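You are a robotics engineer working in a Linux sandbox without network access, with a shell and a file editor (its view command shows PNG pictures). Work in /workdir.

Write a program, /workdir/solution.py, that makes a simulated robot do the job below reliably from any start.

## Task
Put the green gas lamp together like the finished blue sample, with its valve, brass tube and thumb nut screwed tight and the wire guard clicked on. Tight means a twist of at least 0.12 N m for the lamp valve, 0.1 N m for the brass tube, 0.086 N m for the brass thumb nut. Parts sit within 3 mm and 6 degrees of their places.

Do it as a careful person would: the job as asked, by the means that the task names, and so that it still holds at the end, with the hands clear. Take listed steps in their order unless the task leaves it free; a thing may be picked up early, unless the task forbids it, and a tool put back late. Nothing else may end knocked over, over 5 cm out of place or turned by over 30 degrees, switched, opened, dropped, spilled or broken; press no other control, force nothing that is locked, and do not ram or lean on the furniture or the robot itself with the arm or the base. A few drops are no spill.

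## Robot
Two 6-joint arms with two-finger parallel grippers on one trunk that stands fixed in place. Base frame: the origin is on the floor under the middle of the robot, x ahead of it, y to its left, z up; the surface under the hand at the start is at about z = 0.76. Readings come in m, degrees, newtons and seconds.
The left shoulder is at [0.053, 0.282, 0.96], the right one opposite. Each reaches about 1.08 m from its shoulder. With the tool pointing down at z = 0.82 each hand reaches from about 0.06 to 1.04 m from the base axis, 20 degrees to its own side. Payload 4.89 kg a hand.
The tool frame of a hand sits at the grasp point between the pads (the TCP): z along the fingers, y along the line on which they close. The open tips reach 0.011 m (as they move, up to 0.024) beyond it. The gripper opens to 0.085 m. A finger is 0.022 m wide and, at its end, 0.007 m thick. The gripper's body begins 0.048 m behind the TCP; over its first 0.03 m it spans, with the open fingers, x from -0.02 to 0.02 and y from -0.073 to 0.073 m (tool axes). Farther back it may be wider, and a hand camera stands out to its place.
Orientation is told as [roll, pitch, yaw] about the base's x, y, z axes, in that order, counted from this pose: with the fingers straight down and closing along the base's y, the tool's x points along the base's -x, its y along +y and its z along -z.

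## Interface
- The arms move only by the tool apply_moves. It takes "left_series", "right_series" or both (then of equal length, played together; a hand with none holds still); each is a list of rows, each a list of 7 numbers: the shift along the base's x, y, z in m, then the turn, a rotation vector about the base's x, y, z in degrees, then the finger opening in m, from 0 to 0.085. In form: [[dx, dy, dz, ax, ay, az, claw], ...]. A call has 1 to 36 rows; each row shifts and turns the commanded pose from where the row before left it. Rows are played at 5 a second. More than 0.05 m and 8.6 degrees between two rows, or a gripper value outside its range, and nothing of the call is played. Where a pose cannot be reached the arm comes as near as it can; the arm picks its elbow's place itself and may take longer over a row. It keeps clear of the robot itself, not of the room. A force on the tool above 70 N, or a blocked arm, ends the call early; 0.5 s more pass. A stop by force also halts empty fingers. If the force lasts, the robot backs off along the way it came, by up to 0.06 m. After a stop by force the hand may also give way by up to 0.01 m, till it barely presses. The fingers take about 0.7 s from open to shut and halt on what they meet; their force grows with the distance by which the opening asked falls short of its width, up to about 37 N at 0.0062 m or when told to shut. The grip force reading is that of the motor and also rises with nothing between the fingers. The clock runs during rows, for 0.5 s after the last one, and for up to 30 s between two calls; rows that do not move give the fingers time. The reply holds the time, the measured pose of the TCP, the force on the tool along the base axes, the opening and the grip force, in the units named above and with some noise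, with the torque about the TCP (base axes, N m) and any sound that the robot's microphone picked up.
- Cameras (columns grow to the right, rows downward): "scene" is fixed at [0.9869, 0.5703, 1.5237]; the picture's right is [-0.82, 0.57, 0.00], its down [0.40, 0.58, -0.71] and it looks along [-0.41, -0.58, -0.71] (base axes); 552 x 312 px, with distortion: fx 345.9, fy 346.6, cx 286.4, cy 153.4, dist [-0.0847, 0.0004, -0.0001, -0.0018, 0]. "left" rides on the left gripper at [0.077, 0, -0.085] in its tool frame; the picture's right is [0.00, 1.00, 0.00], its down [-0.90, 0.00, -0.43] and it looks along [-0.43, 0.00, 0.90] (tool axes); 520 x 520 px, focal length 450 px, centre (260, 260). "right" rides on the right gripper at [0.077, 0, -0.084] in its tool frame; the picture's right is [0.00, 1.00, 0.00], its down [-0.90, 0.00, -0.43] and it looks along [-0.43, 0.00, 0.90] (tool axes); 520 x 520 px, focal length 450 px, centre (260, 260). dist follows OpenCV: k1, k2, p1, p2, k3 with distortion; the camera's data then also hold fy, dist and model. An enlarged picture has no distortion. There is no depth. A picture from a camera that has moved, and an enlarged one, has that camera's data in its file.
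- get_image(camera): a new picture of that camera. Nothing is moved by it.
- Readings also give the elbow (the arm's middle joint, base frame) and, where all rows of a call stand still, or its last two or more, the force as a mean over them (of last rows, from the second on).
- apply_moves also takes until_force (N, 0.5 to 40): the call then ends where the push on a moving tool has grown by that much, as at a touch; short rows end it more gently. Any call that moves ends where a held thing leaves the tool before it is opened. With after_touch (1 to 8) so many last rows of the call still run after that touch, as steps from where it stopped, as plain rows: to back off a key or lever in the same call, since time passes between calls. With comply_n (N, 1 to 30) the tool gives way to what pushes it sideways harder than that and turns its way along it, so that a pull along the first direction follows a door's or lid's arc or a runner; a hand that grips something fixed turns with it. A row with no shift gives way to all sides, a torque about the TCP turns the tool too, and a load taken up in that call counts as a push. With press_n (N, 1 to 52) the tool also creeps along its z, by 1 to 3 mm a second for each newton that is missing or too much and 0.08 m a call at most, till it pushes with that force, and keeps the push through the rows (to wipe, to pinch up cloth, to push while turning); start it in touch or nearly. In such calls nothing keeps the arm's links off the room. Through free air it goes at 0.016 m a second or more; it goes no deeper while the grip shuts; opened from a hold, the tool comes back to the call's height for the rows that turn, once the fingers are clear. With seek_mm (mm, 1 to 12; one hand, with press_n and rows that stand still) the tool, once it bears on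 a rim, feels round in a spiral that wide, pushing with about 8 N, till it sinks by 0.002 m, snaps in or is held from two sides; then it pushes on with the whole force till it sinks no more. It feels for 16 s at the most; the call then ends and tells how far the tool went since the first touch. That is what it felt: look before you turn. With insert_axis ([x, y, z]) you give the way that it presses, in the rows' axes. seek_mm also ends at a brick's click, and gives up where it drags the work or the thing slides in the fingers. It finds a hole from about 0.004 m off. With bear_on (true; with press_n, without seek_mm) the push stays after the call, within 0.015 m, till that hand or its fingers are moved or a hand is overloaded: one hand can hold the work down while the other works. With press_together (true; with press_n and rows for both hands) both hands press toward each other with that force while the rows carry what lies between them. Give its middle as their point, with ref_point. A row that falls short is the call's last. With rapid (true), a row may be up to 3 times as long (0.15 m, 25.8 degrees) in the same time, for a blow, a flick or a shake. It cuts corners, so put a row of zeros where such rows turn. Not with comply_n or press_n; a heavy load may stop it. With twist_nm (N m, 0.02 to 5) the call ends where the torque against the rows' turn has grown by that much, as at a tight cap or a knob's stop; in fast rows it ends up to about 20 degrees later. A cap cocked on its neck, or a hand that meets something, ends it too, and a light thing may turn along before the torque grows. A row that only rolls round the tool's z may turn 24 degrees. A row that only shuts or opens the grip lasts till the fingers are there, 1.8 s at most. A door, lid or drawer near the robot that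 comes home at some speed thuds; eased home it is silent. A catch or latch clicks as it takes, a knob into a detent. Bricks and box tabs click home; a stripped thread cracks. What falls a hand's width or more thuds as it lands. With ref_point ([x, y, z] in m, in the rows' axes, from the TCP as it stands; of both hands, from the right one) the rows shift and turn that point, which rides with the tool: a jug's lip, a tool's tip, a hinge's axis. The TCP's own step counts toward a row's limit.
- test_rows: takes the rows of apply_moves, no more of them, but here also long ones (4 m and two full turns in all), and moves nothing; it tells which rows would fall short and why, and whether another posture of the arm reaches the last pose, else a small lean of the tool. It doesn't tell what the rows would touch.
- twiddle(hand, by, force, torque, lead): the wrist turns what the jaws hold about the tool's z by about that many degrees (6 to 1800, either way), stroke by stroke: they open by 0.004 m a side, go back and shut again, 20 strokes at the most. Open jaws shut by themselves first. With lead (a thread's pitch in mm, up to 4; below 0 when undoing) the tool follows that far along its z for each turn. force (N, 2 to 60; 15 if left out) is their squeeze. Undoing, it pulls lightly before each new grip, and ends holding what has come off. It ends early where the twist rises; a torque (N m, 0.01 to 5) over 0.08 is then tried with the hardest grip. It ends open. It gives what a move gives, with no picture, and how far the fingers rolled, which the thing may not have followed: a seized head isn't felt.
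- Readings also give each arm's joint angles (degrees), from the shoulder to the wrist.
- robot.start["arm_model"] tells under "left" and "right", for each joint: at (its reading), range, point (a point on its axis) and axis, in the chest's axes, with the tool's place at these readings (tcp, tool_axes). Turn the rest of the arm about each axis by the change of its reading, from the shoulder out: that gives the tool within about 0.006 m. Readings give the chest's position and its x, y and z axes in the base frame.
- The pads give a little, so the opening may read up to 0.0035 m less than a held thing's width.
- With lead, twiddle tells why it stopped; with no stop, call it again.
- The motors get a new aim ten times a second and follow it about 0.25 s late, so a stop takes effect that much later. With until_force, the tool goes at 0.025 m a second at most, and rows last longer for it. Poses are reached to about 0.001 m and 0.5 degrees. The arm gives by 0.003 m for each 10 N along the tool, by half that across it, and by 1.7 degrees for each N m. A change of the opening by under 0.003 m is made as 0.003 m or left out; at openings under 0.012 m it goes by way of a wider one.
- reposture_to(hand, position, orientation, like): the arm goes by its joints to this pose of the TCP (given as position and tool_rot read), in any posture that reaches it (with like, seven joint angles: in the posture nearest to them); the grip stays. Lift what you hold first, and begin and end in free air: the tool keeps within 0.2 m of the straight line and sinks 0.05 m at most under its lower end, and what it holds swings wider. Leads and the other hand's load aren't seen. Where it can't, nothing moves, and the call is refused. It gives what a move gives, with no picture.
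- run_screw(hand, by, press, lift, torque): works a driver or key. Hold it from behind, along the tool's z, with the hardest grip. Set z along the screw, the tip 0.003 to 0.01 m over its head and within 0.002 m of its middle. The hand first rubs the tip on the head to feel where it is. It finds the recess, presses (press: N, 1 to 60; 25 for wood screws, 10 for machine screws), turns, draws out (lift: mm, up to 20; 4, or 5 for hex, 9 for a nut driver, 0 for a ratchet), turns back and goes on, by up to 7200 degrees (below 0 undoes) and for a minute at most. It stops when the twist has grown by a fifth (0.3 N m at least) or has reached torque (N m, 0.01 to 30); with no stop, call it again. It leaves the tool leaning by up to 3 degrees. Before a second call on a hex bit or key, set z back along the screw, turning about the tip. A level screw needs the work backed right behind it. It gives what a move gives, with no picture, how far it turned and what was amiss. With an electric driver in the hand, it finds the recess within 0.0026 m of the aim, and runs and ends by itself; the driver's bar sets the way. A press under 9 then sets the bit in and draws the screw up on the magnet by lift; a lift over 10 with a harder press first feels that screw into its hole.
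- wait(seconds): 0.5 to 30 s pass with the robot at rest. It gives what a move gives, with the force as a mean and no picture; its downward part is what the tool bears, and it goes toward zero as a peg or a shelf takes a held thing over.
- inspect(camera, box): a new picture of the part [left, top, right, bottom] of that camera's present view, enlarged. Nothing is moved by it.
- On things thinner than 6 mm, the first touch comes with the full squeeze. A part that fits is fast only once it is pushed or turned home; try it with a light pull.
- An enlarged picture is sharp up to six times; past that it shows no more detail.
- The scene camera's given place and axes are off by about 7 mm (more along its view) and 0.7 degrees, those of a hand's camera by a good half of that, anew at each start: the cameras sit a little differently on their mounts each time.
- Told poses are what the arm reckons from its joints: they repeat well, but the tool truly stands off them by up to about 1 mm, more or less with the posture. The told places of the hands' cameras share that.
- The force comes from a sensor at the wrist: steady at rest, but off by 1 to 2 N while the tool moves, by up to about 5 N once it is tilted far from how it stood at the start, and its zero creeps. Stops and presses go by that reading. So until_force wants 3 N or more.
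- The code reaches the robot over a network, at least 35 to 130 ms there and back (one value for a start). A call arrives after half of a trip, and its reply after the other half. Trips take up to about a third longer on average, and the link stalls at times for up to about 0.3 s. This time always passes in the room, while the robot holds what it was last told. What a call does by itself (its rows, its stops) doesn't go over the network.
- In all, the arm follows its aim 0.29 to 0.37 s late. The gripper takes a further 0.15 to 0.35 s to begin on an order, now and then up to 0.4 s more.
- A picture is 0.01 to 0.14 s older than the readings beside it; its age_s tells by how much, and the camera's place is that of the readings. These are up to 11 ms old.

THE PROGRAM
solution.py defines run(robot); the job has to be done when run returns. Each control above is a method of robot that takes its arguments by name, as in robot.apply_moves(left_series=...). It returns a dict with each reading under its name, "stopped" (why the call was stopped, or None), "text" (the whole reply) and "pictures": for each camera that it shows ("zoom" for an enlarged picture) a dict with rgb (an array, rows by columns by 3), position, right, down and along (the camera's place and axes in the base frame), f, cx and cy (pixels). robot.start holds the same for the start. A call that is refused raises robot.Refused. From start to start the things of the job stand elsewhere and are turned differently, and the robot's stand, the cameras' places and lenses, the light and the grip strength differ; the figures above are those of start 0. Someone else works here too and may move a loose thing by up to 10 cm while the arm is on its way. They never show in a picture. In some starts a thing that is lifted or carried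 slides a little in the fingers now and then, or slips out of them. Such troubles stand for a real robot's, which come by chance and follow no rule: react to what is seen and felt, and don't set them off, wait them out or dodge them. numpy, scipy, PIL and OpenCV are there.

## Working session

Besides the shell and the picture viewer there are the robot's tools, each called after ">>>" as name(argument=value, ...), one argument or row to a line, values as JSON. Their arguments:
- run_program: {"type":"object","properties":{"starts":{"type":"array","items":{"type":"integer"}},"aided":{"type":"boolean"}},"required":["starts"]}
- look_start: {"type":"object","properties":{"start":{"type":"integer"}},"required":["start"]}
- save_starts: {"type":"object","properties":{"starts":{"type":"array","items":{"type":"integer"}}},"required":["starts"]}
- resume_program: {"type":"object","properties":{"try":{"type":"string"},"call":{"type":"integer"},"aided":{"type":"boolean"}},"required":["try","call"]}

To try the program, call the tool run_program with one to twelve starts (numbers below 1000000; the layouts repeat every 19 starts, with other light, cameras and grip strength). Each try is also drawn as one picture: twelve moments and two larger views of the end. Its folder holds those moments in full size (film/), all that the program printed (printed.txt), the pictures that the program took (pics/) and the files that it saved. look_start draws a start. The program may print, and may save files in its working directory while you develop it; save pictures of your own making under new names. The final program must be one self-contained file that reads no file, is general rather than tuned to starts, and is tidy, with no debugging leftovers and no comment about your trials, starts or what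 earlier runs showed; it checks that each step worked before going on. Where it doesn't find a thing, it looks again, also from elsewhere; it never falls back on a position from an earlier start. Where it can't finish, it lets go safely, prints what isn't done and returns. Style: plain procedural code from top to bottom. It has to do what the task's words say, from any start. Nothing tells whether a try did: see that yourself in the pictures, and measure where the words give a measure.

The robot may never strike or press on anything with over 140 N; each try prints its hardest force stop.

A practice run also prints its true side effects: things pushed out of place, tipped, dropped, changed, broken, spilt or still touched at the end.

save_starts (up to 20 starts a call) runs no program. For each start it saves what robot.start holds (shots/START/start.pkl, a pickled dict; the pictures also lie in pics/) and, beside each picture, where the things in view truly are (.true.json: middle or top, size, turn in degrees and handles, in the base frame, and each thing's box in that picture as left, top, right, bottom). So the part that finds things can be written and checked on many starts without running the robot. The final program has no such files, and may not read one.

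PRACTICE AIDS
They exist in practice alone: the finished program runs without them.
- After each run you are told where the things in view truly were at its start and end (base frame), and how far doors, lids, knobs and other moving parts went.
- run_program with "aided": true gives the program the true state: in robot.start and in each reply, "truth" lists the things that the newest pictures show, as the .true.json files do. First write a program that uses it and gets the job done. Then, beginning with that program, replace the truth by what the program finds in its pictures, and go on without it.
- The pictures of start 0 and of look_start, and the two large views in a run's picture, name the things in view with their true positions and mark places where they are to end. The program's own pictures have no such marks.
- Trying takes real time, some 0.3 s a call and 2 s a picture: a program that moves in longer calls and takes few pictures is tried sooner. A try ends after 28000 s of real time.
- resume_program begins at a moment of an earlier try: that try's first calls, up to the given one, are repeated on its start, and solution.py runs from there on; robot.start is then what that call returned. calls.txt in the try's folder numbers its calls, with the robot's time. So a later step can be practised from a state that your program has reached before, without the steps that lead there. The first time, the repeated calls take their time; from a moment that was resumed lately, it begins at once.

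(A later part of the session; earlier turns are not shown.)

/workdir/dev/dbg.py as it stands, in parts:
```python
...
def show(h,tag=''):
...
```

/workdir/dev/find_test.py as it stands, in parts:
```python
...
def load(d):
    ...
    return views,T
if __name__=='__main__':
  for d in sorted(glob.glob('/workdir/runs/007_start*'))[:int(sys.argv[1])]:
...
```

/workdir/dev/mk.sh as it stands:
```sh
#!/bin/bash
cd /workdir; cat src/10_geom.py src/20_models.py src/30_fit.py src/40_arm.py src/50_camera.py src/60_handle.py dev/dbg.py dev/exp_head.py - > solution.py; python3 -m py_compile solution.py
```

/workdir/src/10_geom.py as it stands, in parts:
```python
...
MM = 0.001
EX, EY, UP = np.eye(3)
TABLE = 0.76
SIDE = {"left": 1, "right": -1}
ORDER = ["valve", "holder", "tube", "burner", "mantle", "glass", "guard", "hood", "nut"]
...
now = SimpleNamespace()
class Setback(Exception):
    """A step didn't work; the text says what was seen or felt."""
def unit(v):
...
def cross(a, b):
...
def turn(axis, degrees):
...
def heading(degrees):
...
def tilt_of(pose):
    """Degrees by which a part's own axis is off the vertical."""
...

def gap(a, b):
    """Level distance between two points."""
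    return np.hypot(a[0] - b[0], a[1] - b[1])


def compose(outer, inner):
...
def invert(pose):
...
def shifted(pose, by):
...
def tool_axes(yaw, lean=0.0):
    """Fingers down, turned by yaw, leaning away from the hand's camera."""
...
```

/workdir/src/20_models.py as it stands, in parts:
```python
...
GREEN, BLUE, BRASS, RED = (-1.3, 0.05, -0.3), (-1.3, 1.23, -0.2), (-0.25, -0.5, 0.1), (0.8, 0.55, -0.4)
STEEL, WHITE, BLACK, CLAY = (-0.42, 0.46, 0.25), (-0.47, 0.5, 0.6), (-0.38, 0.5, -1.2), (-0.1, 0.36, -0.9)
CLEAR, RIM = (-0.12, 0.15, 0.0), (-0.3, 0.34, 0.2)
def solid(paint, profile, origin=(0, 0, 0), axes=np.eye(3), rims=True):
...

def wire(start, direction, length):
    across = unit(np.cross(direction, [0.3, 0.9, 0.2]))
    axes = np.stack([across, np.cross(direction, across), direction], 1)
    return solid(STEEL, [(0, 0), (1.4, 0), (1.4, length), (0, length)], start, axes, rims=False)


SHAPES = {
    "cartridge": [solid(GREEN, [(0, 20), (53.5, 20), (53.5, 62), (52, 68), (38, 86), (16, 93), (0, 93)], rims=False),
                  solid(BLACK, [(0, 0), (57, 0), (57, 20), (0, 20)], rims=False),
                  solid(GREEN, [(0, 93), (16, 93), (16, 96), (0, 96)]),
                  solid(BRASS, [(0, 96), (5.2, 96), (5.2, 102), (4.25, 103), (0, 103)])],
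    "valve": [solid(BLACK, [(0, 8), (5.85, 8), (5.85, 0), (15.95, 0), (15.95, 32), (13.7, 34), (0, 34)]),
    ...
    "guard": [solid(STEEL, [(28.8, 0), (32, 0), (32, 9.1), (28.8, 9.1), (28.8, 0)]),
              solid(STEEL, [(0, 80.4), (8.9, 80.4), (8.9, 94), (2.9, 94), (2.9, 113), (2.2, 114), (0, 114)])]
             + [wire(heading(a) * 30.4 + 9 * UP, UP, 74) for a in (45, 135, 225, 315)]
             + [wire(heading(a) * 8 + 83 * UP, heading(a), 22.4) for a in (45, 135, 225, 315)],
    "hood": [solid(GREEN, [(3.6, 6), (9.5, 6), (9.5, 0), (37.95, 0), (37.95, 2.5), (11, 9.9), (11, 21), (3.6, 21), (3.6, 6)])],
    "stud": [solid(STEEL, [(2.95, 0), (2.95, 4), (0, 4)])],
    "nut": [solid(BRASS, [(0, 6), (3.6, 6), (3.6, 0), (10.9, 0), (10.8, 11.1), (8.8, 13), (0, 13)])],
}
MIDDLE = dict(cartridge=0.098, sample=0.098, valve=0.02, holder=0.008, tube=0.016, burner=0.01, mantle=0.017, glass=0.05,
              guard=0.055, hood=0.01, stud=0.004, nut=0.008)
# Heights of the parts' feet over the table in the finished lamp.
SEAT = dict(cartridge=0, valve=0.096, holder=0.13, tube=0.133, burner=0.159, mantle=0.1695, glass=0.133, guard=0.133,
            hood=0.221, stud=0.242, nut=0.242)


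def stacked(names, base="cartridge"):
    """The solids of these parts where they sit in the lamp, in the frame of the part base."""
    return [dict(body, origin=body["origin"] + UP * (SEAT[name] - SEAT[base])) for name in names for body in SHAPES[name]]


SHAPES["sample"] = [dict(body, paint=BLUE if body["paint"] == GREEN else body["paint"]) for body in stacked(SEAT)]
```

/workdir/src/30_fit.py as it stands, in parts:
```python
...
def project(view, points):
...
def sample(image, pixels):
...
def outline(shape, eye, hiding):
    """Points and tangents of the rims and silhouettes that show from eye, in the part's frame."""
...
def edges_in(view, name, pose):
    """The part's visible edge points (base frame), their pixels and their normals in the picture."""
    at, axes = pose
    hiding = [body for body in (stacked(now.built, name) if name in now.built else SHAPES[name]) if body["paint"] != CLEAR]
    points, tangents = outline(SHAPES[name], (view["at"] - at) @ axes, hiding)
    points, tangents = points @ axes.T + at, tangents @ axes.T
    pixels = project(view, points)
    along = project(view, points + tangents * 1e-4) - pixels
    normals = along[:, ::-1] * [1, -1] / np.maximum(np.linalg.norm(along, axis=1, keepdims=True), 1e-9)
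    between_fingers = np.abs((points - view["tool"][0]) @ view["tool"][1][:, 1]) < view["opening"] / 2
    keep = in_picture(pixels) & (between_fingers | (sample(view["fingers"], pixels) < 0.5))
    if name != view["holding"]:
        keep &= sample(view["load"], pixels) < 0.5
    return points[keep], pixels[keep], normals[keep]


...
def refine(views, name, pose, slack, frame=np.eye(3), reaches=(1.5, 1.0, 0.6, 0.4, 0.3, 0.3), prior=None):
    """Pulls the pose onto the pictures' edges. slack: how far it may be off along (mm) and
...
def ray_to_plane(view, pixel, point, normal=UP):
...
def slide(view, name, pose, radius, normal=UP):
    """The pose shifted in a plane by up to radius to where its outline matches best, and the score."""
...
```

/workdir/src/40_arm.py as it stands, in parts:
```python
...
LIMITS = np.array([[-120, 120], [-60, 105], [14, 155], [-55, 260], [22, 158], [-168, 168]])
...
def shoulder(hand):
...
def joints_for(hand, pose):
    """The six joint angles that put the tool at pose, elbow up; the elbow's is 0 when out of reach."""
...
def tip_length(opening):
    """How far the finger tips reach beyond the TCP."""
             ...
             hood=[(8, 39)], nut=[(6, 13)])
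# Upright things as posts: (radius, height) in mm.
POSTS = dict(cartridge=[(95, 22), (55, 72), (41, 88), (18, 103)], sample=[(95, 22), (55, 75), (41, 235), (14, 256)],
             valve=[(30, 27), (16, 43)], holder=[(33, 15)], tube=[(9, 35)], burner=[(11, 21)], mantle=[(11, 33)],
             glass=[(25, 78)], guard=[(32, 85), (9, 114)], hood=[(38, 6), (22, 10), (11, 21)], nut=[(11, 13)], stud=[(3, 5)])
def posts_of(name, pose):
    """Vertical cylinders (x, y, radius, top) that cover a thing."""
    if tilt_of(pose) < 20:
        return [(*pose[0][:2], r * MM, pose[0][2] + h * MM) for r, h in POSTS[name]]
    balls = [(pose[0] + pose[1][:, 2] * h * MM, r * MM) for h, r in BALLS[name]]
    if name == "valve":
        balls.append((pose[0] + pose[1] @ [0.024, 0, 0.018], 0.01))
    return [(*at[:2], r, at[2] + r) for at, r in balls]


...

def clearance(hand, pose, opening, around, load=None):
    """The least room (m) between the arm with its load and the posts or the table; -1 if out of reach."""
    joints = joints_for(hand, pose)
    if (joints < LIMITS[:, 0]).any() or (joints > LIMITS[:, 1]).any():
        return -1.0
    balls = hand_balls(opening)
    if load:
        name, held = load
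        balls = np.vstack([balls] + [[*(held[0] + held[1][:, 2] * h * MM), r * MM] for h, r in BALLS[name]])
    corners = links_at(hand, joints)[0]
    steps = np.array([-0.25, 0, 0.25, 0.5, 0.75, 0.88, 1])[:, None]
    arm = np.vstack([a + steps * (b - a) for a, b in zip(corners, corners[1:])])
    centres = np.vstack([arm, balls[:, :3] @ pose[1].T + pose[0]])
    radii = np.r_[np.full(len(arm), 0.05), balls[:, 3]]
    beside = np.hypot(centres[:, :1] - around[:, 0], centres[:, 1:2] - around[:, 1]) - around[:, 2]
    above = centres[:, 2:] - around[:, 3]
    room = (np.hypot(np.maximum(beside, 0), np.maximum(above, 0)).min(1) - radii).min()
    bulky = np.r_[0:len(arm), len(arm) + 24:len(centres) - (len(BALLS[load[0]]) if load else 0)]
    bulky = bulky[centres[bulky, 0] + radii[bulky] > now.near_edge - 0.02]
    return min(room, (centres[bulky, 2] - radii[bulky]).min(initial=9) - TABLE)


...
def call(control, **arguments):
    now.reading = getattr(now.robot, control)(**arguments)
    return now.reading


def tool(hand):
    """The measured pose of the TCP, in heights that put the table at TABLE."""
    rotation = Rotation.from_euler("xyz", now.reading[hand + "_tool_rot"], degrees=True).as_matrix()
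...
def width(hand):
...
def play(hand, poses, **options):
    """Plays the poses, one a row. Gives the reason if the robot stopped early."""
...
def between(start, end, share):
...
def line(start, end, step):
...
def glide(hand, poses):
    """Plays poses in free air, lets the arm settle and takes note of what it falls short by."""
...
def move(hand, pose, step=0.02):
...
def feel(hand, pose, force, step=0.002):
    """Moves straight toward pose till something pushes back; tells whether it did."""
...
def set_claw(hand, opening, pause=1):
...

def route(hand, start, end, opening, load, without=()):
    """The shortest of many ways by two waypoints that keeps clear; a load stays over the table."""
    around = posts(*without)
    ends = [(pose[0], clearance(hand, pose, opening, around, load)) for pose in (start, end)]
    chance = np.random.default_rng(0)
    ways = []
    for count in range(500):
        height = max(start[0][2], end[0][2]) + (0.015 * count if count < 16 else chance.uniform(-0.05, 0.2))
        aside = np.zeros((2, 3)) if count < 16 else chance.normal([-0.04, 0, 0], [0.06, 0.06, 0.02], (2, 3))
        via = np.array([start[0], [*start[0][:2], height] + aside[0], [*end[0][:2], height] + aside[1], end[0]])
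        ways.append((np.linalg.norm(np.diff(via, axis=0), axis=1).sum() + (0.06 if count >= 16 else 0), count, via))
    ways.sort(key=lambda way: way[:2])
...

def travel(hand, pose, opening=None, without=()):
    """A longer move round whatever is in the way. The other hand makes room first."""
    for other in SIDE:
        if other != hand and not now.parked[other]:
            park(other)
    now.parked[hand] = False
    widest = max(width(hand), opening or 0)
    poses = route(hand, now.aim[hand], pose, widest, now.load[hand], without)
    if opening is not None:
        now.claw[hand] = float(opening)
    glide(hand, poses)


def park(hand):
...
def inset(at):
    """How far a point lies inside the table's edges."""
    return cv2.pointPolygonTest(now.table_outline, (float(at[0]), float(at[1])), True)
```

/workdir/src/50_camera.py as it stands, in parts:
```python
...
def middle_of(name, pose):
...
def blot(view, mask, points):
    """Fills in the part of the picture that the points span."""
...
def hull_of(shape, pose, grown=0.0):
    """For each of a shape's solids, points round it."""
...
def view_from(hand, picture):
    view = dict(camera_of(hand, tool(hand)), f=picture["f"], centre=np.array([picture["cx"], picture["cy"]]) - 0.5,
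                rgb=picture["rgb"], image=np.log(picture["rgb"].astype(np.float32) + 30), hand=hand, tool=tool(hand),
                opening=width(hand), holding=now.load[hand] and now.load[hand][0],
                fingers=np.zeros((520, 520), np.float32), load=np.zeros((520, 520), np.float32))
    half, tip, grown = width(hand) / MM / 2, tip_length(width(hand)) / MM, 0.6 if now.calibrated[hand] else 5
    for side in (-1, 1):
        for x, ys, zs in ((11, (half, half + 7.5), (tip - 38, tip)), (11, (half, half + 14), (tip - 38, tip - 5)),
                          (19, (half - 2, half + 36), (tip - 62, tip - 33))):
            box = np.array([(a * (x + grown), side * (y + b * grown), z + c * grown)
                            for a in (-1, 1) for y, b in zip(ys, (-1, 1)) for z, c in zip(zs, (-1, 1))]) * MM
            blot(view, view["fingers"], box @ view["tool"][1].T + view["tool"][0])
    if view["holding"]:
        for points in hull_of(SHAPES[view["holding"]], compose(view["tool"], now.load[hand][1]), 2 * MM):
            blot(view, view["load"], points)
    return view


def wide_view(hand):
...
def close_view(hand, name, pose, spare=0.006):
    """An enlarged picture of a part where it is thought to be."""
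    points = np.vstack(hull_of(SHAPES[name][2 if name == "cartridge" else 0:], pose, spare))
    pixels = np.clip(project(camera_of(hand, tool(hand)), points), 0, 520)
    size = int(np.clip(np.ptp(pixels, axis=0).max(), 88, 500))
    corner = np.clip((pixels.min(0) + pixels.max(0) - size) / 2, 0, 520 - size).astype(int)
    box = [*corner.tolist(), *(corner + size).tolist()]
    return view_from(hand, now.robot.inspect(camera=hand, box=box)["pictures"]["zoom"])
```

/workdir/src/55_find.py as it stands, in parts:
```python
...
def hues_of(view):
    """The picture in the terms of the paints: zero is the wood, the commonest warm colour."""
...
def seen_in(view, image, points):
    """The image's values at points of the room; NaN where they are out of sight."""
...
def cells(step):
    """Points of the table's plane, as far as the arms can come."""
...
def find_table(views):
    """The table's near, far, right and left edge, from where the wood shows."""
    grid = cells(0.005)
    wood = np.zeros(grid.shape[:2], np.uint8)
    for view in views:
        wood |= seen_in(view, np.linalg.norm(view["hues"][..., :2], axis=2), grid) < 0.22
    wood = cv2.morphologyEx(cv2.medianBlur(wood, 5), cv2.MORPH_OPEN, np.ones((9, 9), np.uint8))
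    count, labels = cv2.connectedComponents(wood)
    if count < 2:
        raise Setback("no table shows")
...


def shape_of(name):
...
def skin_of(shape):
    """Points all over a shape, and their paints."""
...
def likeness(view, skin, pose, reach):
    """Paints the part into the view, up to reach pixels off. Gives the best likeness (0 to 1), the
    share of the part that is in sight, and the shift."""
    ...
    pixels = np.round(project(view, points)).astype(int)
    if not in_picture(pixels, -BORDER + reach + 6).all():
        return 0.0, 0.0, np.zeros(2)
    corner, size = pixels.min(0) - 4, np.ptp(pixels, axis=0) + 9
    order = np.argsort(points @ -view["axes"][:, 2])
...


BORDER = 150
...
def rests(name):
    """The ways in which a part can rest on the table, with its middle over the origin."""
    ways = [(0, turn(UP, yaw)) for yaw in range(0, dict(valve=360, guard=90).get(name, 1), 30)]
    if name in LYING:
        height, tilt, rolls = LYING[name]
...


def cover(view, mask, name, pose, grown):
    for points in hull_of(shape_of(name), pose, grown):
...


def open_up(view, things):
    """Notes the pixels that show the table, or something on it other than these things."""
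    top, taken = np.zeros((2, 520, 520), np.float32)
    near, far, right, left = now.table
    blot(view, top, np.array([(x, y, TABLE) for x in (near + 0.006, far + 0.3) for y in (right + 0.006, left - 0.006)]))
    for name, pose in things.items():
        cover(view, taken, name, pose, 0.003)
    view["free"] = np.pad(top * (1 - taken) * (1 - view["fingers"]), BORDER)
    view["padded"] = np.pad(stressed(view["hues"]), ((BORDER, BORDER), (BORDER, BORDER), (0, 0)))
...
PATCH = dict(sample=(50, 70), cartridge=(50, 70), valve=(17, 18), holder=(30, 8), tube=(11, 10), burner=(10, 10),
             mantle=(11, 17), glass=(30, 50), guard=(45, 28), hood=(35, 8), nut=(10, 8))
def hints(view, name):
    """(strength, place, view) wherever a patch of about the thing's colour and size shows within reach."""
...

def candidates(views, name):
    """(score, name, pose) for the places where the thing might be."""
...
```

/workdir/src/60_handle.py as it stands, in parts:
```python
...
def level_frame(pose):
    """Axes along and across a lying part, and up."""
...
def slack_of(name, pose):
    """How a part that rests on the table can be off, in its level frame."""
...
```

```bash
cd /workdir; python3 - <<'E'
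s=open('src/20_models.py').read()
s=s.replace('''def wire(start, direction, length):
    across = unit(np.cross(direction, [0.3, 0.9, 0.2]))
    axes = np.stack([across, np.cross(direction, across), direction], 1)
    return solid(STEEL, [(0, 0), (1.4, 0), (1.4, length), (0, length)], start, axes, rims=False)
''','''def rod(paint, radius, start, direction, length):
    across = unit(np.cross(direction, [0.3, 0.9, 0.2]))
    axes = np.stack([across, np.cross(direction, across), direction], 1)
    return solid(paint, [(0, 0), (radius, 0), (radius, length), (0, length)], start, axes, rims=False)
''')
s=s.replace('''                  solid(BLACK, [(0, 0), (57, 0), (57, 20), (0, 20)], rims=False),
''','''                  rod(BLACK, 57, (0, 0, 0), UP, 20),
                  *[rod(BLACK, 9, heading(a) * 55 + 8 * UP, heading(a), 35) for a in FEET],
''')
s=s.replace('SHAPES = {','FEET = (0, 120, 240)\nSHAPES = {')
s=s.replace('''(2.2, 114), (0, 114)])]
             + [wire(heading(a) * 30.4 + 9 * UP, UP, 74) for a in (45, 135, 225, 315)]
             + [wire(heading(a) * 8 + 83 * UP, heading(a), 22.4) for a in (45, 135, 225, 315)],''','''(2.2, 114), (0, 114)]),
              *[rod(STEEL, 1.4, heading(a) * 30.4 + 9 * UP, UP, 74) for a in (45, 135, 225, 315)],
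              *[rod(STEEL, 1.4, heading(a) * 8 + 83 * UP, heading(a), 22.4) for a in (45, 135, 225, 315)]],''')
open('src/20_models.py','w').write(s)

s=open('src/50_camera.py').read()
s=s.replace('SHAPES[name][2 if name == "cartridge" else 0:]','SHAPES[name][-2 if name == "cartridge" else 0:]')
open('src/50_camera.py','w').write(s)

s=open('src/40_arm.py').read()
s=s.replace('cartridge=[(95, 22), (55, 72), (41, 88), (18, 103)], sample=[(95, 22), (55, 75), (41, 235), (14, 256)]','cartridge=[(58, 22), (55, 72), (41, 88), (18, 103)], sample=[(59, 75), (41, 235), (14, 256)]')
s=s.replace('''    if tilt_of(pose) < 20:
        return [(*pose[0][:2], r * MM, pose[0][2] + h * MM) for r, h in POSTS[name]]
''','''    if tilt_of(pose) < 20:
        feet = [pose[0] + pose[1] @ heading(a) * r for a in FEET for r in (0.065, 0.082) if name in ("cartridge", "sample")]
        return ([(*pose[0][:2], r * MM, pose[0][2] + h * MM) for r, h in POSTS[name]]
                + [(*at[:2], 0.015, at[2] + 0.02) for at in feet])
''')
open('src/40_arm.py','w').write(s)

s=open('src/55_find.py').read()
s=s.replace('''    ways = [(0, turn(UP, yaw)) for yaw in range(0, dict(valve=360, guard=90).get(name, 1), 30)]
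''','''    yaws = dict(cartridge=range(0, 120, 8), sample=range(0, 120, 8), valve=range(0, 360, 20), guard=range(0, 90, 15))
    ways = [(0, turn(UP, yaw)) for yaw in yaws.get(name, [0])]
''')
a=s.index('def cover'); b=s.index('def open_up')
s=s[:a]+s[b:]
s=s.replace('''        cover(view, taken, name, pose, 0.003)
''','''        for points in hull_of(SHAPES[name], pose, 0.004):
            blot(view, taken, points)
''')
s=s.replace('np.ones((9, 9), np.uint8))\n    painted = cv2.G','np.ones((15, 15), np.uint8))\n    painted = cv2.G')
s=s.replace('corner, size = pixels.min(0) - 4, np.ptp(pixels, axis=0) + 9','corner, size = pixels.min(0) - 7, np.ptp(pixels, axis=0) + 15').replace('-BORDER + reach + 6','reach + 9 - BORDER')
a=s.index('def candidates')
s=s[:a]+'''def rated(views, view, skin, name, pose):
    """(score, name, pose) after a fit to one view's edges; the score draws on all views."""
    match = 0.7
    if name in ORDER:
        pose, match = refine([view], name, pose, slack_of(name, pose), level_frame(pose), (4, 3, 2, 2))
    scores, shares = np.array([likeness(other, skin, pose, 12)[:2] for other in views]).T
    return 0.7 * scores @ shares ** 2 / ((shares ** 2).sum() + 0.1) + 0.3 * match, name, pose


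def candidates(views, name):
    """(score, name, pose) for the places where the thing might be."""
    skin, tried, found = skin_of(shape_of(name)), [], []
    for _, at, view in sorted((hint for view in views for hint in hints(view, name)), key=lambda hint: -hint[0]):
        if len(tried) >= (12 if name in ORDER else 3) or any(gap(at, other) < PATCH[name][0] * MM / 2 + 0.004 for other in tried):
            continue
        tried.append(at)
        trials = [(*likeness(view, skin, shifted(way, at), 8 + PATCH[name][0] // 2), shifted(way, at)) for way in rests(name)]
        for lying in (False, True):
            good = [trial for trial in trials if trial[0] > 0.4 and (tilt_of(trial[3]) > 20) == lying]
            if good:
                _, _, shift, pose = max(good, key=lambda trial: trial[0] * min(trial[1] + 0.4, 1))
                middle = middle_of(name, pose)
                pose = shifted(pose, ray_to_plane(view, project(view, middle) + shift, middle) - middle)
                found.append(rated(views, view, skin, name, pose))
    return found


def locate(views, wanted):
    """The poses of the wanted things that show. The big and plain ones go first and are then left out."""
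    things = {}
    for group in (["sample"], ["cartridge"], ["hood", "valve"], ["holder", "tube", "nut", "mantle"], ["burner", "guard"], ["glass"]):
        for view in views:
            open_up(view, things)
        found = [entry for name in group if name in wanted for entry in candidates(views, name)]
        for score, name, pose in sorted(found, key=lambda entry: -entry[0]):
            middle = middle_of(name, pose)
            taken = any(gap(middle, post) < post[2] + 0.003 for other in things for post in posts_of(other, things[other]))
            if score > 0.62 and name not in things and not taken and inset(middle) > 0:
                things[name] = pose
        if "cartridge" in things:
            things.update({name: shifted(things["cartridge"], UP * SEAT[name]) for name in now.built})
    return things


def find_clutter(views, things):
    """Posts for whatever else stands on the table: columns that no view looks through."""
    grid = cells(0.015).reshape(-1, 3)
    known = np.array([post for name, pose in things.items() for post in posts_of(name, pose)] + [(9, 9, 0, 0)])
    apart = (np.hypot(grid[:, :1] - known[:, 0], grid[:, 1:2] - known[:, 1]) - known[:, 2]).min(1) > 0.02
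    grid = grid[apart & np.array([inset(at) > 0.02 and min(gap(at, shoulder(hand)) for hand in SIDE) < 1.08 for at in grid])]
    columns = grid[:, None] + UP * np.arange(0.004, 0.25, 0.01)[:, None]
    odd = []
    for view in views:
        open_up(view, things)
        strange = (np.hypot(view["hues"][..., 0], view["hues"][..., 1]) > 0.25) | (view["hues"][..., 2] < -0.6)
        strange = cv2.morphologyEx(strange.astype(np.float32), cv2.MORPH_CLOSE, np.ones((9, 9), np.uint8))
        free = view["free"][BORDER:-BORDER, BORDER:-BORDER] > 0
        odd.append(seen_in(view, np.where(free, strange, np.nan).astype(np.float32), columns))
    odd = np.array(odd)
    filled = ~(odd < 0.5).any(0) & (odd > 0.5).any(0)
    heights = np.cumprod(filled, 1).sum(1) * 0.01
    return [(*at[:2], 0.012, TABLE + height) for at, height in zip(grid, heights) if height > 0]
'''
open('src/55_find.py','w').write(s)
s=open('src/40_arm.py').read()
s=s.replace('now.near_edge','now.table[0]')
s=s.replace('''    return cv2.pointPolygonTest(now.table_outline, (float(at[0]), float(at[1])), True)''','''    near, far, right, left = now.table
    return min(at[0] - near, far - at[0], at[1] - right, left - at[1])''')
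open('src/40_arm.py','w').write(s)

s=open('dev/find_test.py').read()
a=s.index("if __name__")
s=s[:a]+'''def topmap(things,clutter,extra=()):
    im=np.full((700,1100,3),255,np.uint8); P=lambda x,y:(int((0.55-y)*900),int((1.22-x)*900))
    n,f,r,l=now.table; cv2.rectangle(im,P(n,r),P(f,l),(200,220,240),-1)
    for x,y,r,t in clutter: cv2.circle(im,P(x,y),int(r*900),tuple(int(c) for c in cv2.applyColorMap(np.uint8([[min(255,(t-TABLE)*1270)]]),cv2.COLORMAP_JET)[0,0]),-1)
    for n,p in things.items():
        for x,y,r,t in posts_of(n,p): cv2.circle(im,P(x,y),int(r*900),(0,0,0),1)
        cv2.putText(im,n,P(*p[0][:2]),0,.6,(0,0,255),2)
    for x,y,r,t in extra: cv2.circle(im,P(x,y),int(r*900),(0,160,0),1)
    return im
if __name__=='__main__':
  _rated=rated; LOG=[]
  def rated(*a): r=_rated(*a); LOG.append(r); return r
  ims=[]
  for d in sorted(glob.glob(sys.argv[1])):
    views,T=load(d); now.table=find_table(views); LOG.clear(); t0=time.time()
    things=locate(views,['sample','cartridge']+ORDER); clutter=find_clutter(views,things); out=[]
    for name in ['sample','cartridge']+ORDER:
        if name not in things: out.append(name+' MISSING'); continue
        p=things[name]; sc=[e[0] for e in LOG if e[2] is p]; sc=sc[0] if sc else 0
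        other=max([e[0] for e in LOG if e[1]==name and (gap(middle_of(name,e[2]),middle_of(name,p))>.02 or abs(tilt_of(e[2])-tilt_of(p))>20)]+[0])
        o='%s %.2f/%.2f'%(name[:4],sc,other)
        if name in T:
            t=T[name]
            if name in ORDER and gap(middle_of(name,p),t['centre'])>.014: o+=' OFF%d'%(gap(middle_of(name,p),t['centre'])*1000)
            if (t['tilt']>20)!=(tilt_of(p)>20): o+=' TILT'
            if t['tilt']>20:
                e=(np.degrees(np.arctan2(p[1][1,2],p[1][0,2]))-t['yaw']+(90 if name=='valve' else 0)+180)%360-180
                if abs(e)>6: o+=' HEAD%d'%e
            elif name not in ORDER: o+=' y%d'%((np.degrees(np.arctan2(p[1][1,0],p[1][0,0]))-t['yaw']-90+60)%120-60)
        out.append(o)
    print(d[-7:],np.array(now.table),'%.0fs'%(time.time()-t0),len(clutter),' | '.join(out)); ims.append(topmap(things,clutter))
  while len(ims)%2: ims.append(ims[0]*0)
  cv2.imwrite('/workdir/pics/m.png',cv2.resize(np.vstack([np.hstack(ims[i:i+2]) for i in range(0,min(len(ims),8),2)]),None,fx=.7,fy=.7,interpolation=cv2.INTER_AREA))
'''
open('dev/find_test.py','w').write(s)
E
time python3 dev/find_test.py 'runs/007_start*'
```

```text
start20 [ 0.635  1.155 -0.68   0.45 ] 22s 183 samp 0.82/0.55 y0 | cart 0.00/0.58 y3 | valv 0.84/0.66 | hold 0.91/0.64 | tube 0.85/0.70 | burn 0.80/0.66 | mant 0.87/0.68 | glas 0.79/0.58 | guar 0.90/0.48 | hood 0.95/0.08 | nut 0.82/0.72
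start21 [ 0.63   1.155 -0.68   0.395] 19s 175 samp 0.82/0.00 y0 | cart 0.00/0.59 y0 | valv 0.85/0.66 | hold 0.91/0.53 | tube 0.76/0.65 | burn 0.77/0.64 | mant 0.89/0.82 | glas 0.82/0.57 | guar 0.86/0.44 | hood 0.95/0.00 | nut 0.77/0.66
start25 [ 0.635  1.155 -0.68   0.345] 18s 143 samp 0.82/0.00 y0 | cart 0.00/0.56 y0 | valv 0.85/0.66 | hold 0.88/0.52 | tube 0.74/0.61 | burn 0.78/0.67 | mant 0.84/0.65 | glas 0.80/0.55 | guar 0.82/0.46 | hood 0.94/0.00 | nut 0.75/0.65
start27 [ 0.635  1.155 -0.68   0.35 ] 19s 169 samp 0.82/0.00 y0 | cart 0.00/0.83 y0 | valv 0.86/0.65 | hold 0.86/0.59 | tube 0.76/0.63 | burn 0.82/0.65 | mant 0.87/0.73 | glas 0.75/0.61 OFF14 | guar 0.75/0.51 | hood 0.93/0.06 | nut 0.78/0.67
start28 [ 0.585  1.155 -0.68   0.445] 19s 271 samp 0.81/0.47 y0 | cart 0.00/0.54 y-1 | valv 0.80/0.63 | hold 0.90/0.58 | tube 0.81/0.65 | burn 0.78/0.67 | mant 0.81/0.69 | glas 0.79/0.52 | guar 0.90/0.49 | hood 0.91/0.00 | nut 0.81/0.70
start31 [ 0.59   1.155 -0.675  0.395] 19s 271 samp 0.83/0.55 y0 | cart 0.00/0.61 y2 | valv 0.83/0.65 | hold 0.91/0.69 | tube 0.77/0.64 | burn 0.78/0.67 | mant 0.90/0.77 | glas 0.75/0.57 | guar 0.88/0.50 | hood 0.94/0.00 | nut 0.79/0.73
start33 [ 0.585  1.155 -0.675  0.45 ] 20s 265 samp 0.81/0.56 y0 | cart 0.00/0.59 y-4 | valv 0.86/0.64 | hold 0.91/0.58 | tube 0.79/0.65 | burn 0.84/0.73 | mant 0.88/0.67 | glas 0.82/0.53 | guar 0.91/0.54 | hood 0.94/0.01 | nut 0.82/0.69
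start37 [ 0.68   1.155 -0.685  0.3  ] 20s 55 samp 0.80/0.00 | cart 0.00/0.00 y-3 | valv 0.85/0.69 | hold 0.90/0.59 | tube 0.76/0.64 | burn 0.77/0.67 | mant 0.88/0.72 | glas 0.80/0.57 | guar 0.67/0.59 | hood 0.92/0.00 | nut 0.78/0.72
real	2m40.274s
user	3m16.874s
sys	0m0.379s
```

View /workdir/pics/m.png

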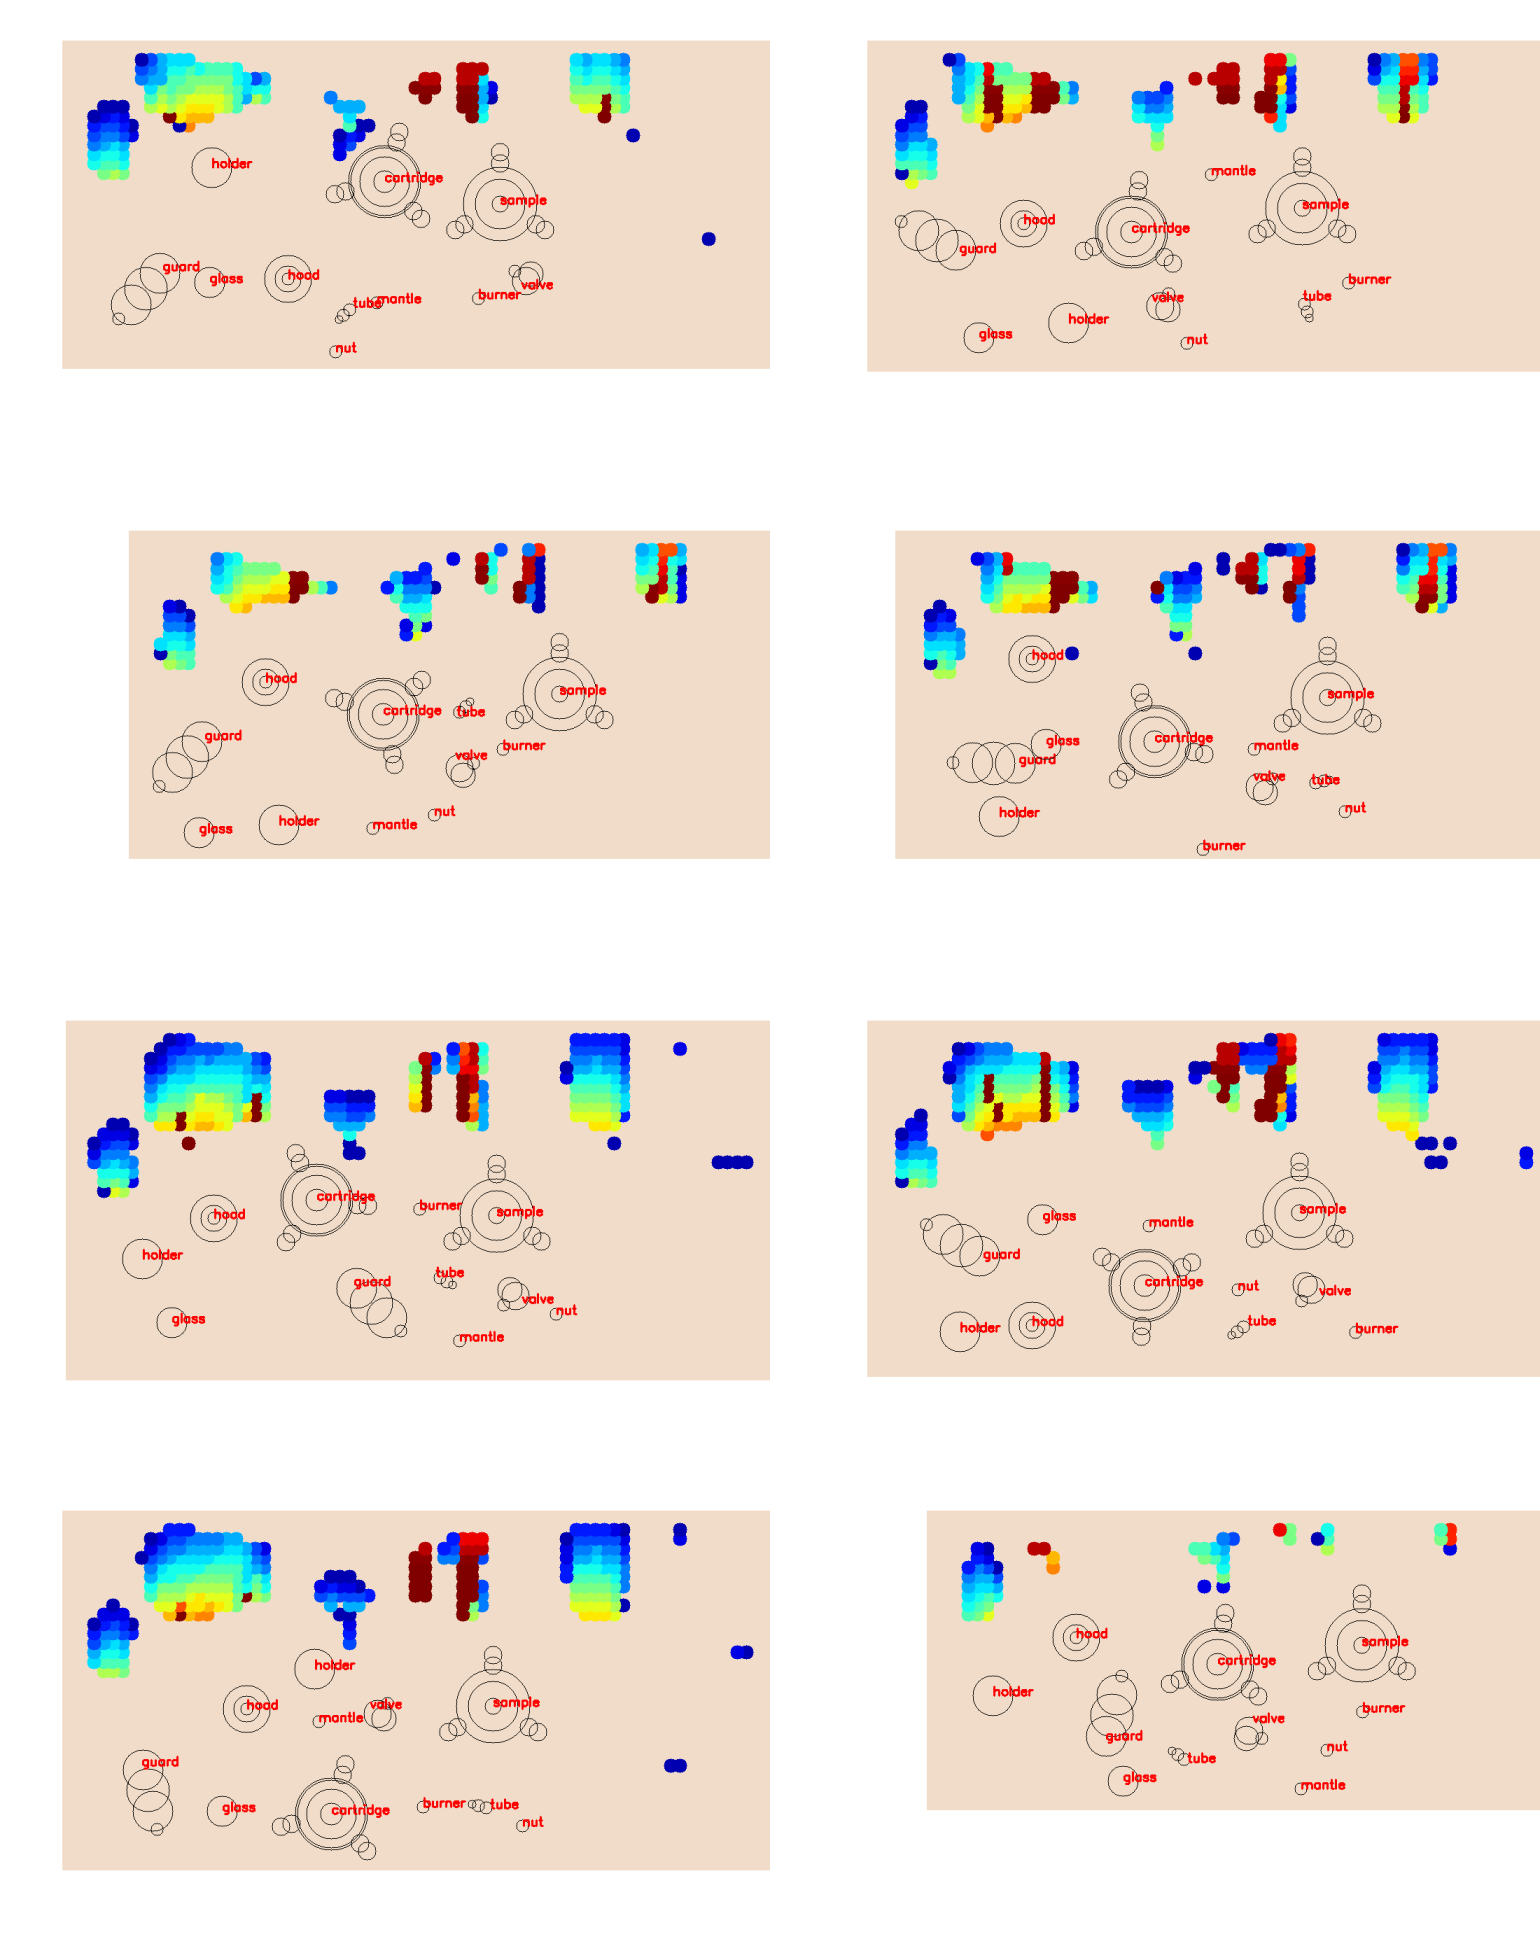

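```bash
cd /workdir; python3 - <<'E'
s=open('src/20_models.py').read()
a=s.index('MIDDLE = dict'); 
s=s[:a].replace('''    "stud": [solid(STEEL, [(2.95, 0), (2.95, 4), (0, 4)])],\n''','')+'''# Heights of the parts' feet over the table in the finished lamp.
SEAT = dict(cartridge=0, valve=0.096, holder=0.13, tube=0.133, burner=0.159, mantle=0.1695, glass=0.133, guard=0.133,
            hood=0.2207, nut=0.2417)
# The height on each part that its position is best seen at.
MIDDLE = dict(cartridge=0.098, sample=0.098, valve=0.02, holder=0.008, tube=0.016, burner=0.01, mantle=0.017, glass=0.05,
              guard=0.055, hood=0.01, nut=0.008, nipple=0.098, neck=0.036, boss=0.1, stud=0.004)


def stacked(names, base="cartridge"):
    """The solids of these parts where they sit in the lamp, in the frame of base."""
    return [dict(body, origin=body["origin"] + UP * (SEAT[name] - SEAT[base])) for name in names for body in SHAPES[name]]


SHAPES["sample"] = [dict(body, paint=BLUE if body["paint"] == GREEN else body["paint"]) for body in stacked(SEAT)]
# Round pieces of the lamp to aim at.
MARKS = dict(nipple=SHAPES["cartridge"][-2:], neck=SHAPES["valve"][:2], boss=SHAPES["guard"][1:2],
             stud=[solid(STEEL, [(2.95, 0), (2.95, 4), (0, 4)])])
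SHAPES.update(MARKS)
SEAT.update(nipple=0, neck=SEAT["valve"], boss=SEAT["guard"], stud=0.242)
'''
open('src/20_models.py','w').write(s)

s=open('src/30_fit.py').read()
s=s.replace('''    hiding = [body for body in (stacked(now.built, name) if name in now.built else SHAPES[name]) if body["paint"] != CLEAR]
    points, tangents = outline(SHAPES[name], (view["at"] - at) @ axes, hiding)
''','''    hiding = stacked(now.built, name) if name in now.built or name in MARKS else SHAPES[name]
    points, tangents = outline(SHAPES[name], (view["at"] - at) @ axes, [body for body in hiding if body["paint"] != CLEAR])
''')
s=s.replace('''    if name != view["holding"]:
        keep &= sample(view["load"], pixels) < 0.5
''','''    keep &= sample(view["screened"], pixels) < 0.5
''')
open('src/30_fit.py','w').write(s)

s=open('src/40_arm.py').read()
a=s.index('# Upright things as posts'); b=s.index('def clearance')
s=s[:a]+'''# Each thing's rough outline: (radius, up to this height) in mm.
STEPS = dict(cartridge=[(58, 22), (55, 72), (41, 88), (18, 103)], sample=[(59, 75), (41, 235), (14, 256)],
             valve=[(16, 34), (4, 43)], holder=[(33, 15)], tube=[(9, 35)], burner=[(11, 21)], mantle=[(11, 33)],
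             glass=[(25, 78)], guard=[(32, 85), (9, 114)], hood=[(38, 6), (22, 10), (11, 21)], nut=[(11, 13)])


def posts_of(name, pose):
    """Vertical cylinders (x, y, radius, top) that cover a thing."""
    at, axes = pose
    steps = np.array(STEPS[name]) * MM
    if not is_lying(pose):
        found = [(*at[:2], r, at[2] + h * (axes[2, 2] > 0)) for r, h in steps]
    else:
        found, across = [], unit(cross(UP, axes[:, 2]))
        for height in np.linspace(0.004, steps[-1, 1] - 0.004, int(steps[-1, 1] / 0.012) + 2):
            r, middle = steps[steps[:, 1] >= height][0, 0], at + axes[:, 2] * height
            for aside in np.linspace(-1, 1, int(r / 0.007)) * max(r - 0.009, 0) if r > 0.014 else [0]:
                found.append((*(middle + across * aside)[:2], min(r + MM, 0.011), middle[2] + r))
    if name == "valve":
        knob = at + axes @ [0.022, 0, 0.0177]
        found.append((*knob[:2], 0.011, knob[2] + 0.008))
    if name in ("cartridge", "sample"):
        found += [(*(at + axes @ heading(a) * r)[:2], 0.015, at[2] + 0.02) for a in FEET for r in (0.065, 0.082)]
    return found


def posts(*without):
    things = [post for name, pose in now.things.items() if name not in without for post in posts_of(name, pose)]
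    return np.array(things + now.clutter + [(9, 9, 0, 0)])


def distances(points, around):
    """From each point to the nearest post."""
    beside = np.hypot(points[:, :1] - around[:, 0], points[:, 1:2] - around[:, 1]) - around[:, 2]
    return np.sqrt((np.maximum(beside, 0) ** 2 + np.maximum(points[:, 2:] - around[:, 3], 0) ** 2).min(1))


'''+s[b:]
s=s.replace('''    beside = np.hypot(centres[:, :1] - around[:, 0], centres[:, 1:2] - around[:, 1]) - around[:, 2]
    above = centres[:, 2:] - around[:, 3]
    room = (np.hypot(np.maximum(beside, 0), np.maximum(above, 0)).min(1) - radii).min()
''','''    room = (distances(centres, around) - radii).min()
''')
s=s.replace('''    now.reading = getattr(now.robot, control)(**arguments)
    return now.reading
''','''    try:
        now.reading = getattr(now.robot, control)(**arguments)
    except now.robot.Refused as refusal:
        raise Setback(f"{control} was refused: {refusal}")
    return now.reading
''')
s=s.replace('''def route(hand, start, end, opening, load, without=()):''','''def route(hand, start, end, opening, load):''').replace('''    around = posts(*without)
    ends =''','''    around = posts()
    ends =''').replace("def travel(hand, pose, opening=None, without=()):","def travel(hand, pose, opening=None):").replace("now.load[hand], without)","now.load[hand])")
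open('src/40_arm.py','w').write(s)

s=open('src/10_geom.py').read()
s=s.replace('''def gap(a, b):''','''def is_lying(pose):
    return 20 < tilt_of(pose) < 160


def gap(a, b):''')
open('src/10_geom.py','w').write(s)

s=open('src/50_camera.py').read()
s=s.replace('''                opening=width(hand), holding=now.load[hand] and now.load[hand][0],
                fingers=np.zeros((520, 520), np.float32), load=np.zeros((520, 520), np.float32))''','''                opening=width(hand), fingers=np.zeros((520, 520), np.float32), screened=np.zeros((520, 520), np.float32))''')
s=s.replace('''    if view["holding"]:
        for points in hull_of(SHAPES[view["holding"]], compose(view["tool"], now.load[hand][1]), 2 * MM):
            blot(view, view["load"], points)
''','')
s=s.replace('SHAPES[name][-2 if name == "cartridge" else 0:]','SHAPES[name]')
s=s.replace('''    return view_from(hand, now.robot.inspect(camera=hand, box=box)["pictures"]["zoom"])
''','''    view = view_from(hand, now.robot.inspect(camera=hand, box=box)["pictures"]["zoom"])
    distance = gap(view["at"], middle_of(name, pose))
    in_front = {other: at for other, at in now.things.items()
                if pose[0][2] < TABLE + 0.04 and gap(at[0], pose[0]) > 0.02 and gap(view["at"], middle_of(other, at)) < distance}
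    if now.load[hand]:
        in_front[now.load[hand][0]] = compose(view["tool"], now.load[hand][1])
    for other, at in in_front.items():
        for points in hull_of(SHAPES[other], at, 2 * MM) if other != name else []:
            blot(view, view["screened"], points)
    return view
''')
open('src/50_camera.py','w').write(s)

s=open('src/55_find.py').read()
s=s.replace('["burner", "guard"], ["glass"])','["burner", "guard", "glass"])').replace("(tilt_of(trial[3]) > 20) == lying","is_lying(trial[3]) == lying")
s=s.replace('''    grid = cells(0.015).reshape(-1, 3)
''','''    grid = cells(0.015)
''')
a=s.index('    known = np.array([post for name')
s=s[:a]+'''    columns = grid.reshape(-1, 1, 3) + UP * np.arange(0.004, 0.25, 0.01)[:, None]
    odd = []
    for view in views:
        open_up(view, things)
        strange = (np.hypot(view["hues"][..., 0], view["hues"][..., 1]) > 0.25) | (view["hues"][..., 2] < -0.6)
        strange = cv2.morphologyEx(strange.astype(np.float32), cv2.MORPH_CLOSE, np.ones((9, 9), np.uint8))
        free = view["free"][BORDER:-BORDER, BORDER:-BORDER] > 0
        odd.append(seen_in(view, np.where(free, strange, np.nan).astype(np.float32), columns))
    filled = ~(np.array(odd) < 0.5).any(0) & (np.array(odd) > 0.5).any(0)
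    levels = np.cumprod(filled, 1).sum(1).reshape(grid.shape[:2]).astype(np.uint8)
    levels = np.minimum(levels, np.maximum(cv2.medianBlur(levels, 3), 1))
    known = np.array([post for name, pose in things.items() for post in posts_of(name, pose)] + [(9, 9, 0, 0)])
    places, heights = grid[levels > 0], levels[levels > 0] * 0.01
    return [(*at[:2], 0.012, TABLE + height) for at, height, apart in zip(places, heights, distances(places, known))
            if apart > 0.02 and inset(at) > 0.02 and min(gap(at, shoulder(hand)) for hand in SIDE) < 1.05]
'''
open('src/55_find.py','w').write(s)
E
cat > src/60_handle.py <<'E'


# ---------------------------------------------------------------- ways to take hold of a part
# A grasp is (width, the part's pose in the tool frame).

# Standing: width, and height of the finger tips over the part's foot (mm).
TOP_GRIPS = dict(cartridge=(10.4, 97.3), valve=(32, 10), holder=(56.3, 5), tube=(17, 12.5), burner=(22, 2.5),
                 mantle=(20.7, 5), glass=(50, 48), guard=(17.8, 86), hood=(22, 11.5), nut=(21.7, 2.5))
# Lying: width, the pads' least distance from the foot, their depth under the axis (mm), and the
# range of the hand's slant toward the part's top (degrees).
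SIDE_GRIPS = dict(valve=[(45.5, 3, 13, -40, 55)], tube=[(17, 3, 6, -40, 55)], burner=[(22, 2, 6, -40, 30)],
                  mantle=[(20.7, 3, 7, -40, 55)], glass=[(50, 15, 15, -40, 40)], nut=[(21.7, 2, 8.5, -40, 30)],
                  guard=[(17.8, 86, 16, 20, 55), (64, 2, 16, -40, 30)])
FRAIL = ("mantle", "glass")
PAD = 0.011  # half a pad's width
SPARE = 0.014  # by how much the fingers open wider than the part


def top_grasps(name, pose, leans=(0,)):
    size, height = np.array(TOP_GRIPS[name]) * MM
    yaws = np.arange(-180, 180, 15)
    if name == "valve":
        yaws = np.degrees(np.arctan2(pose[1][1, 0], pose[1][0, 0])) + np.array([0, 15, -15, 180, 165, 195])
    for lean in leans:
        for yaw in yaws:
            axes = tool_axes(yaw, lean)
            tip = pose[0] + UP * height
            if lean:
                lower = axes[:, 0] * -np.sign(axes[2, 0])
                tip = tip + unit(lower * [1, 1, 0]) * min(0.3 * size, 0.006) - lower * PAD
            yield size, compose(invert((tip - axes[:, 2] * tip_length(size), axes)), pose)


def side_grasps(name, pose, slants):
    along = pose[1][:, 2]
    across = unit(cross(UP, along))
    over = cross(along, across)
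    aside = across * np.sign(across @ pose[1][:, 0]) * 0.0068 if name == "valve" else 0
    for slant in slants:
        sine, cosine = np.sin(np.radians(slant)), np.cos(np.radians(slant))
        z = -along * sine - over * cosine
        for size, start, depth, least, most in SIDE_GRIPS.get(name, []):
            tip = pose[0] + aside + along * (start * MM + PAD * cosine) + over * (PAD * abs(sine) - depth * MM)
            for y in (across, -across) if least <= slant <= most else ():
                at = tip - z * tip_length(size * MM), np.stack([cross(y, z), y, z], 1)
                yield size * MM, compose(invert(at), pose)


def any_grasps(name, pose):
    if is_lying(pose):
        return side_grasps(name, pose, (-40, -20, 0, 20, 30, 40, 50))
    return top_grasps(name, pose, (0, 10, 20, 30))


def tool_for(pose, held):
    """Where the tool is when the part that it holds is at pose."""
    return compose(pose, invert(held))


def backed(pose, by):
    return shifted(pose, -pose[1][:, 2] * by)


def strain(hand, pose):
    """A small cost (as m of room) for postures near the joints' ends."""
    joints = joints_for(hand, pose)
    spare = np.minimum(joints - LIMITS[:, 0], LIMITS[:, 1] - joints)
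    return 0.004 * np.exp(-spare / 20).sum() + 2e-5 * abs(joints[5])


def sight(hand, pose, point, around):
    """The least room (m) between the posts and the camera's line of sight to a point."""
    eye = compose(pose, now.mount[hand])[0]
    return distances(point + np.linspace(0.15, 1, 10)[:, None] * (eye - point), around).min()


def ease_of(hand, grasp, pose, around):
    """How easily a hand comes to a part at pose or leaves it there, as m of room; None if it can't."""
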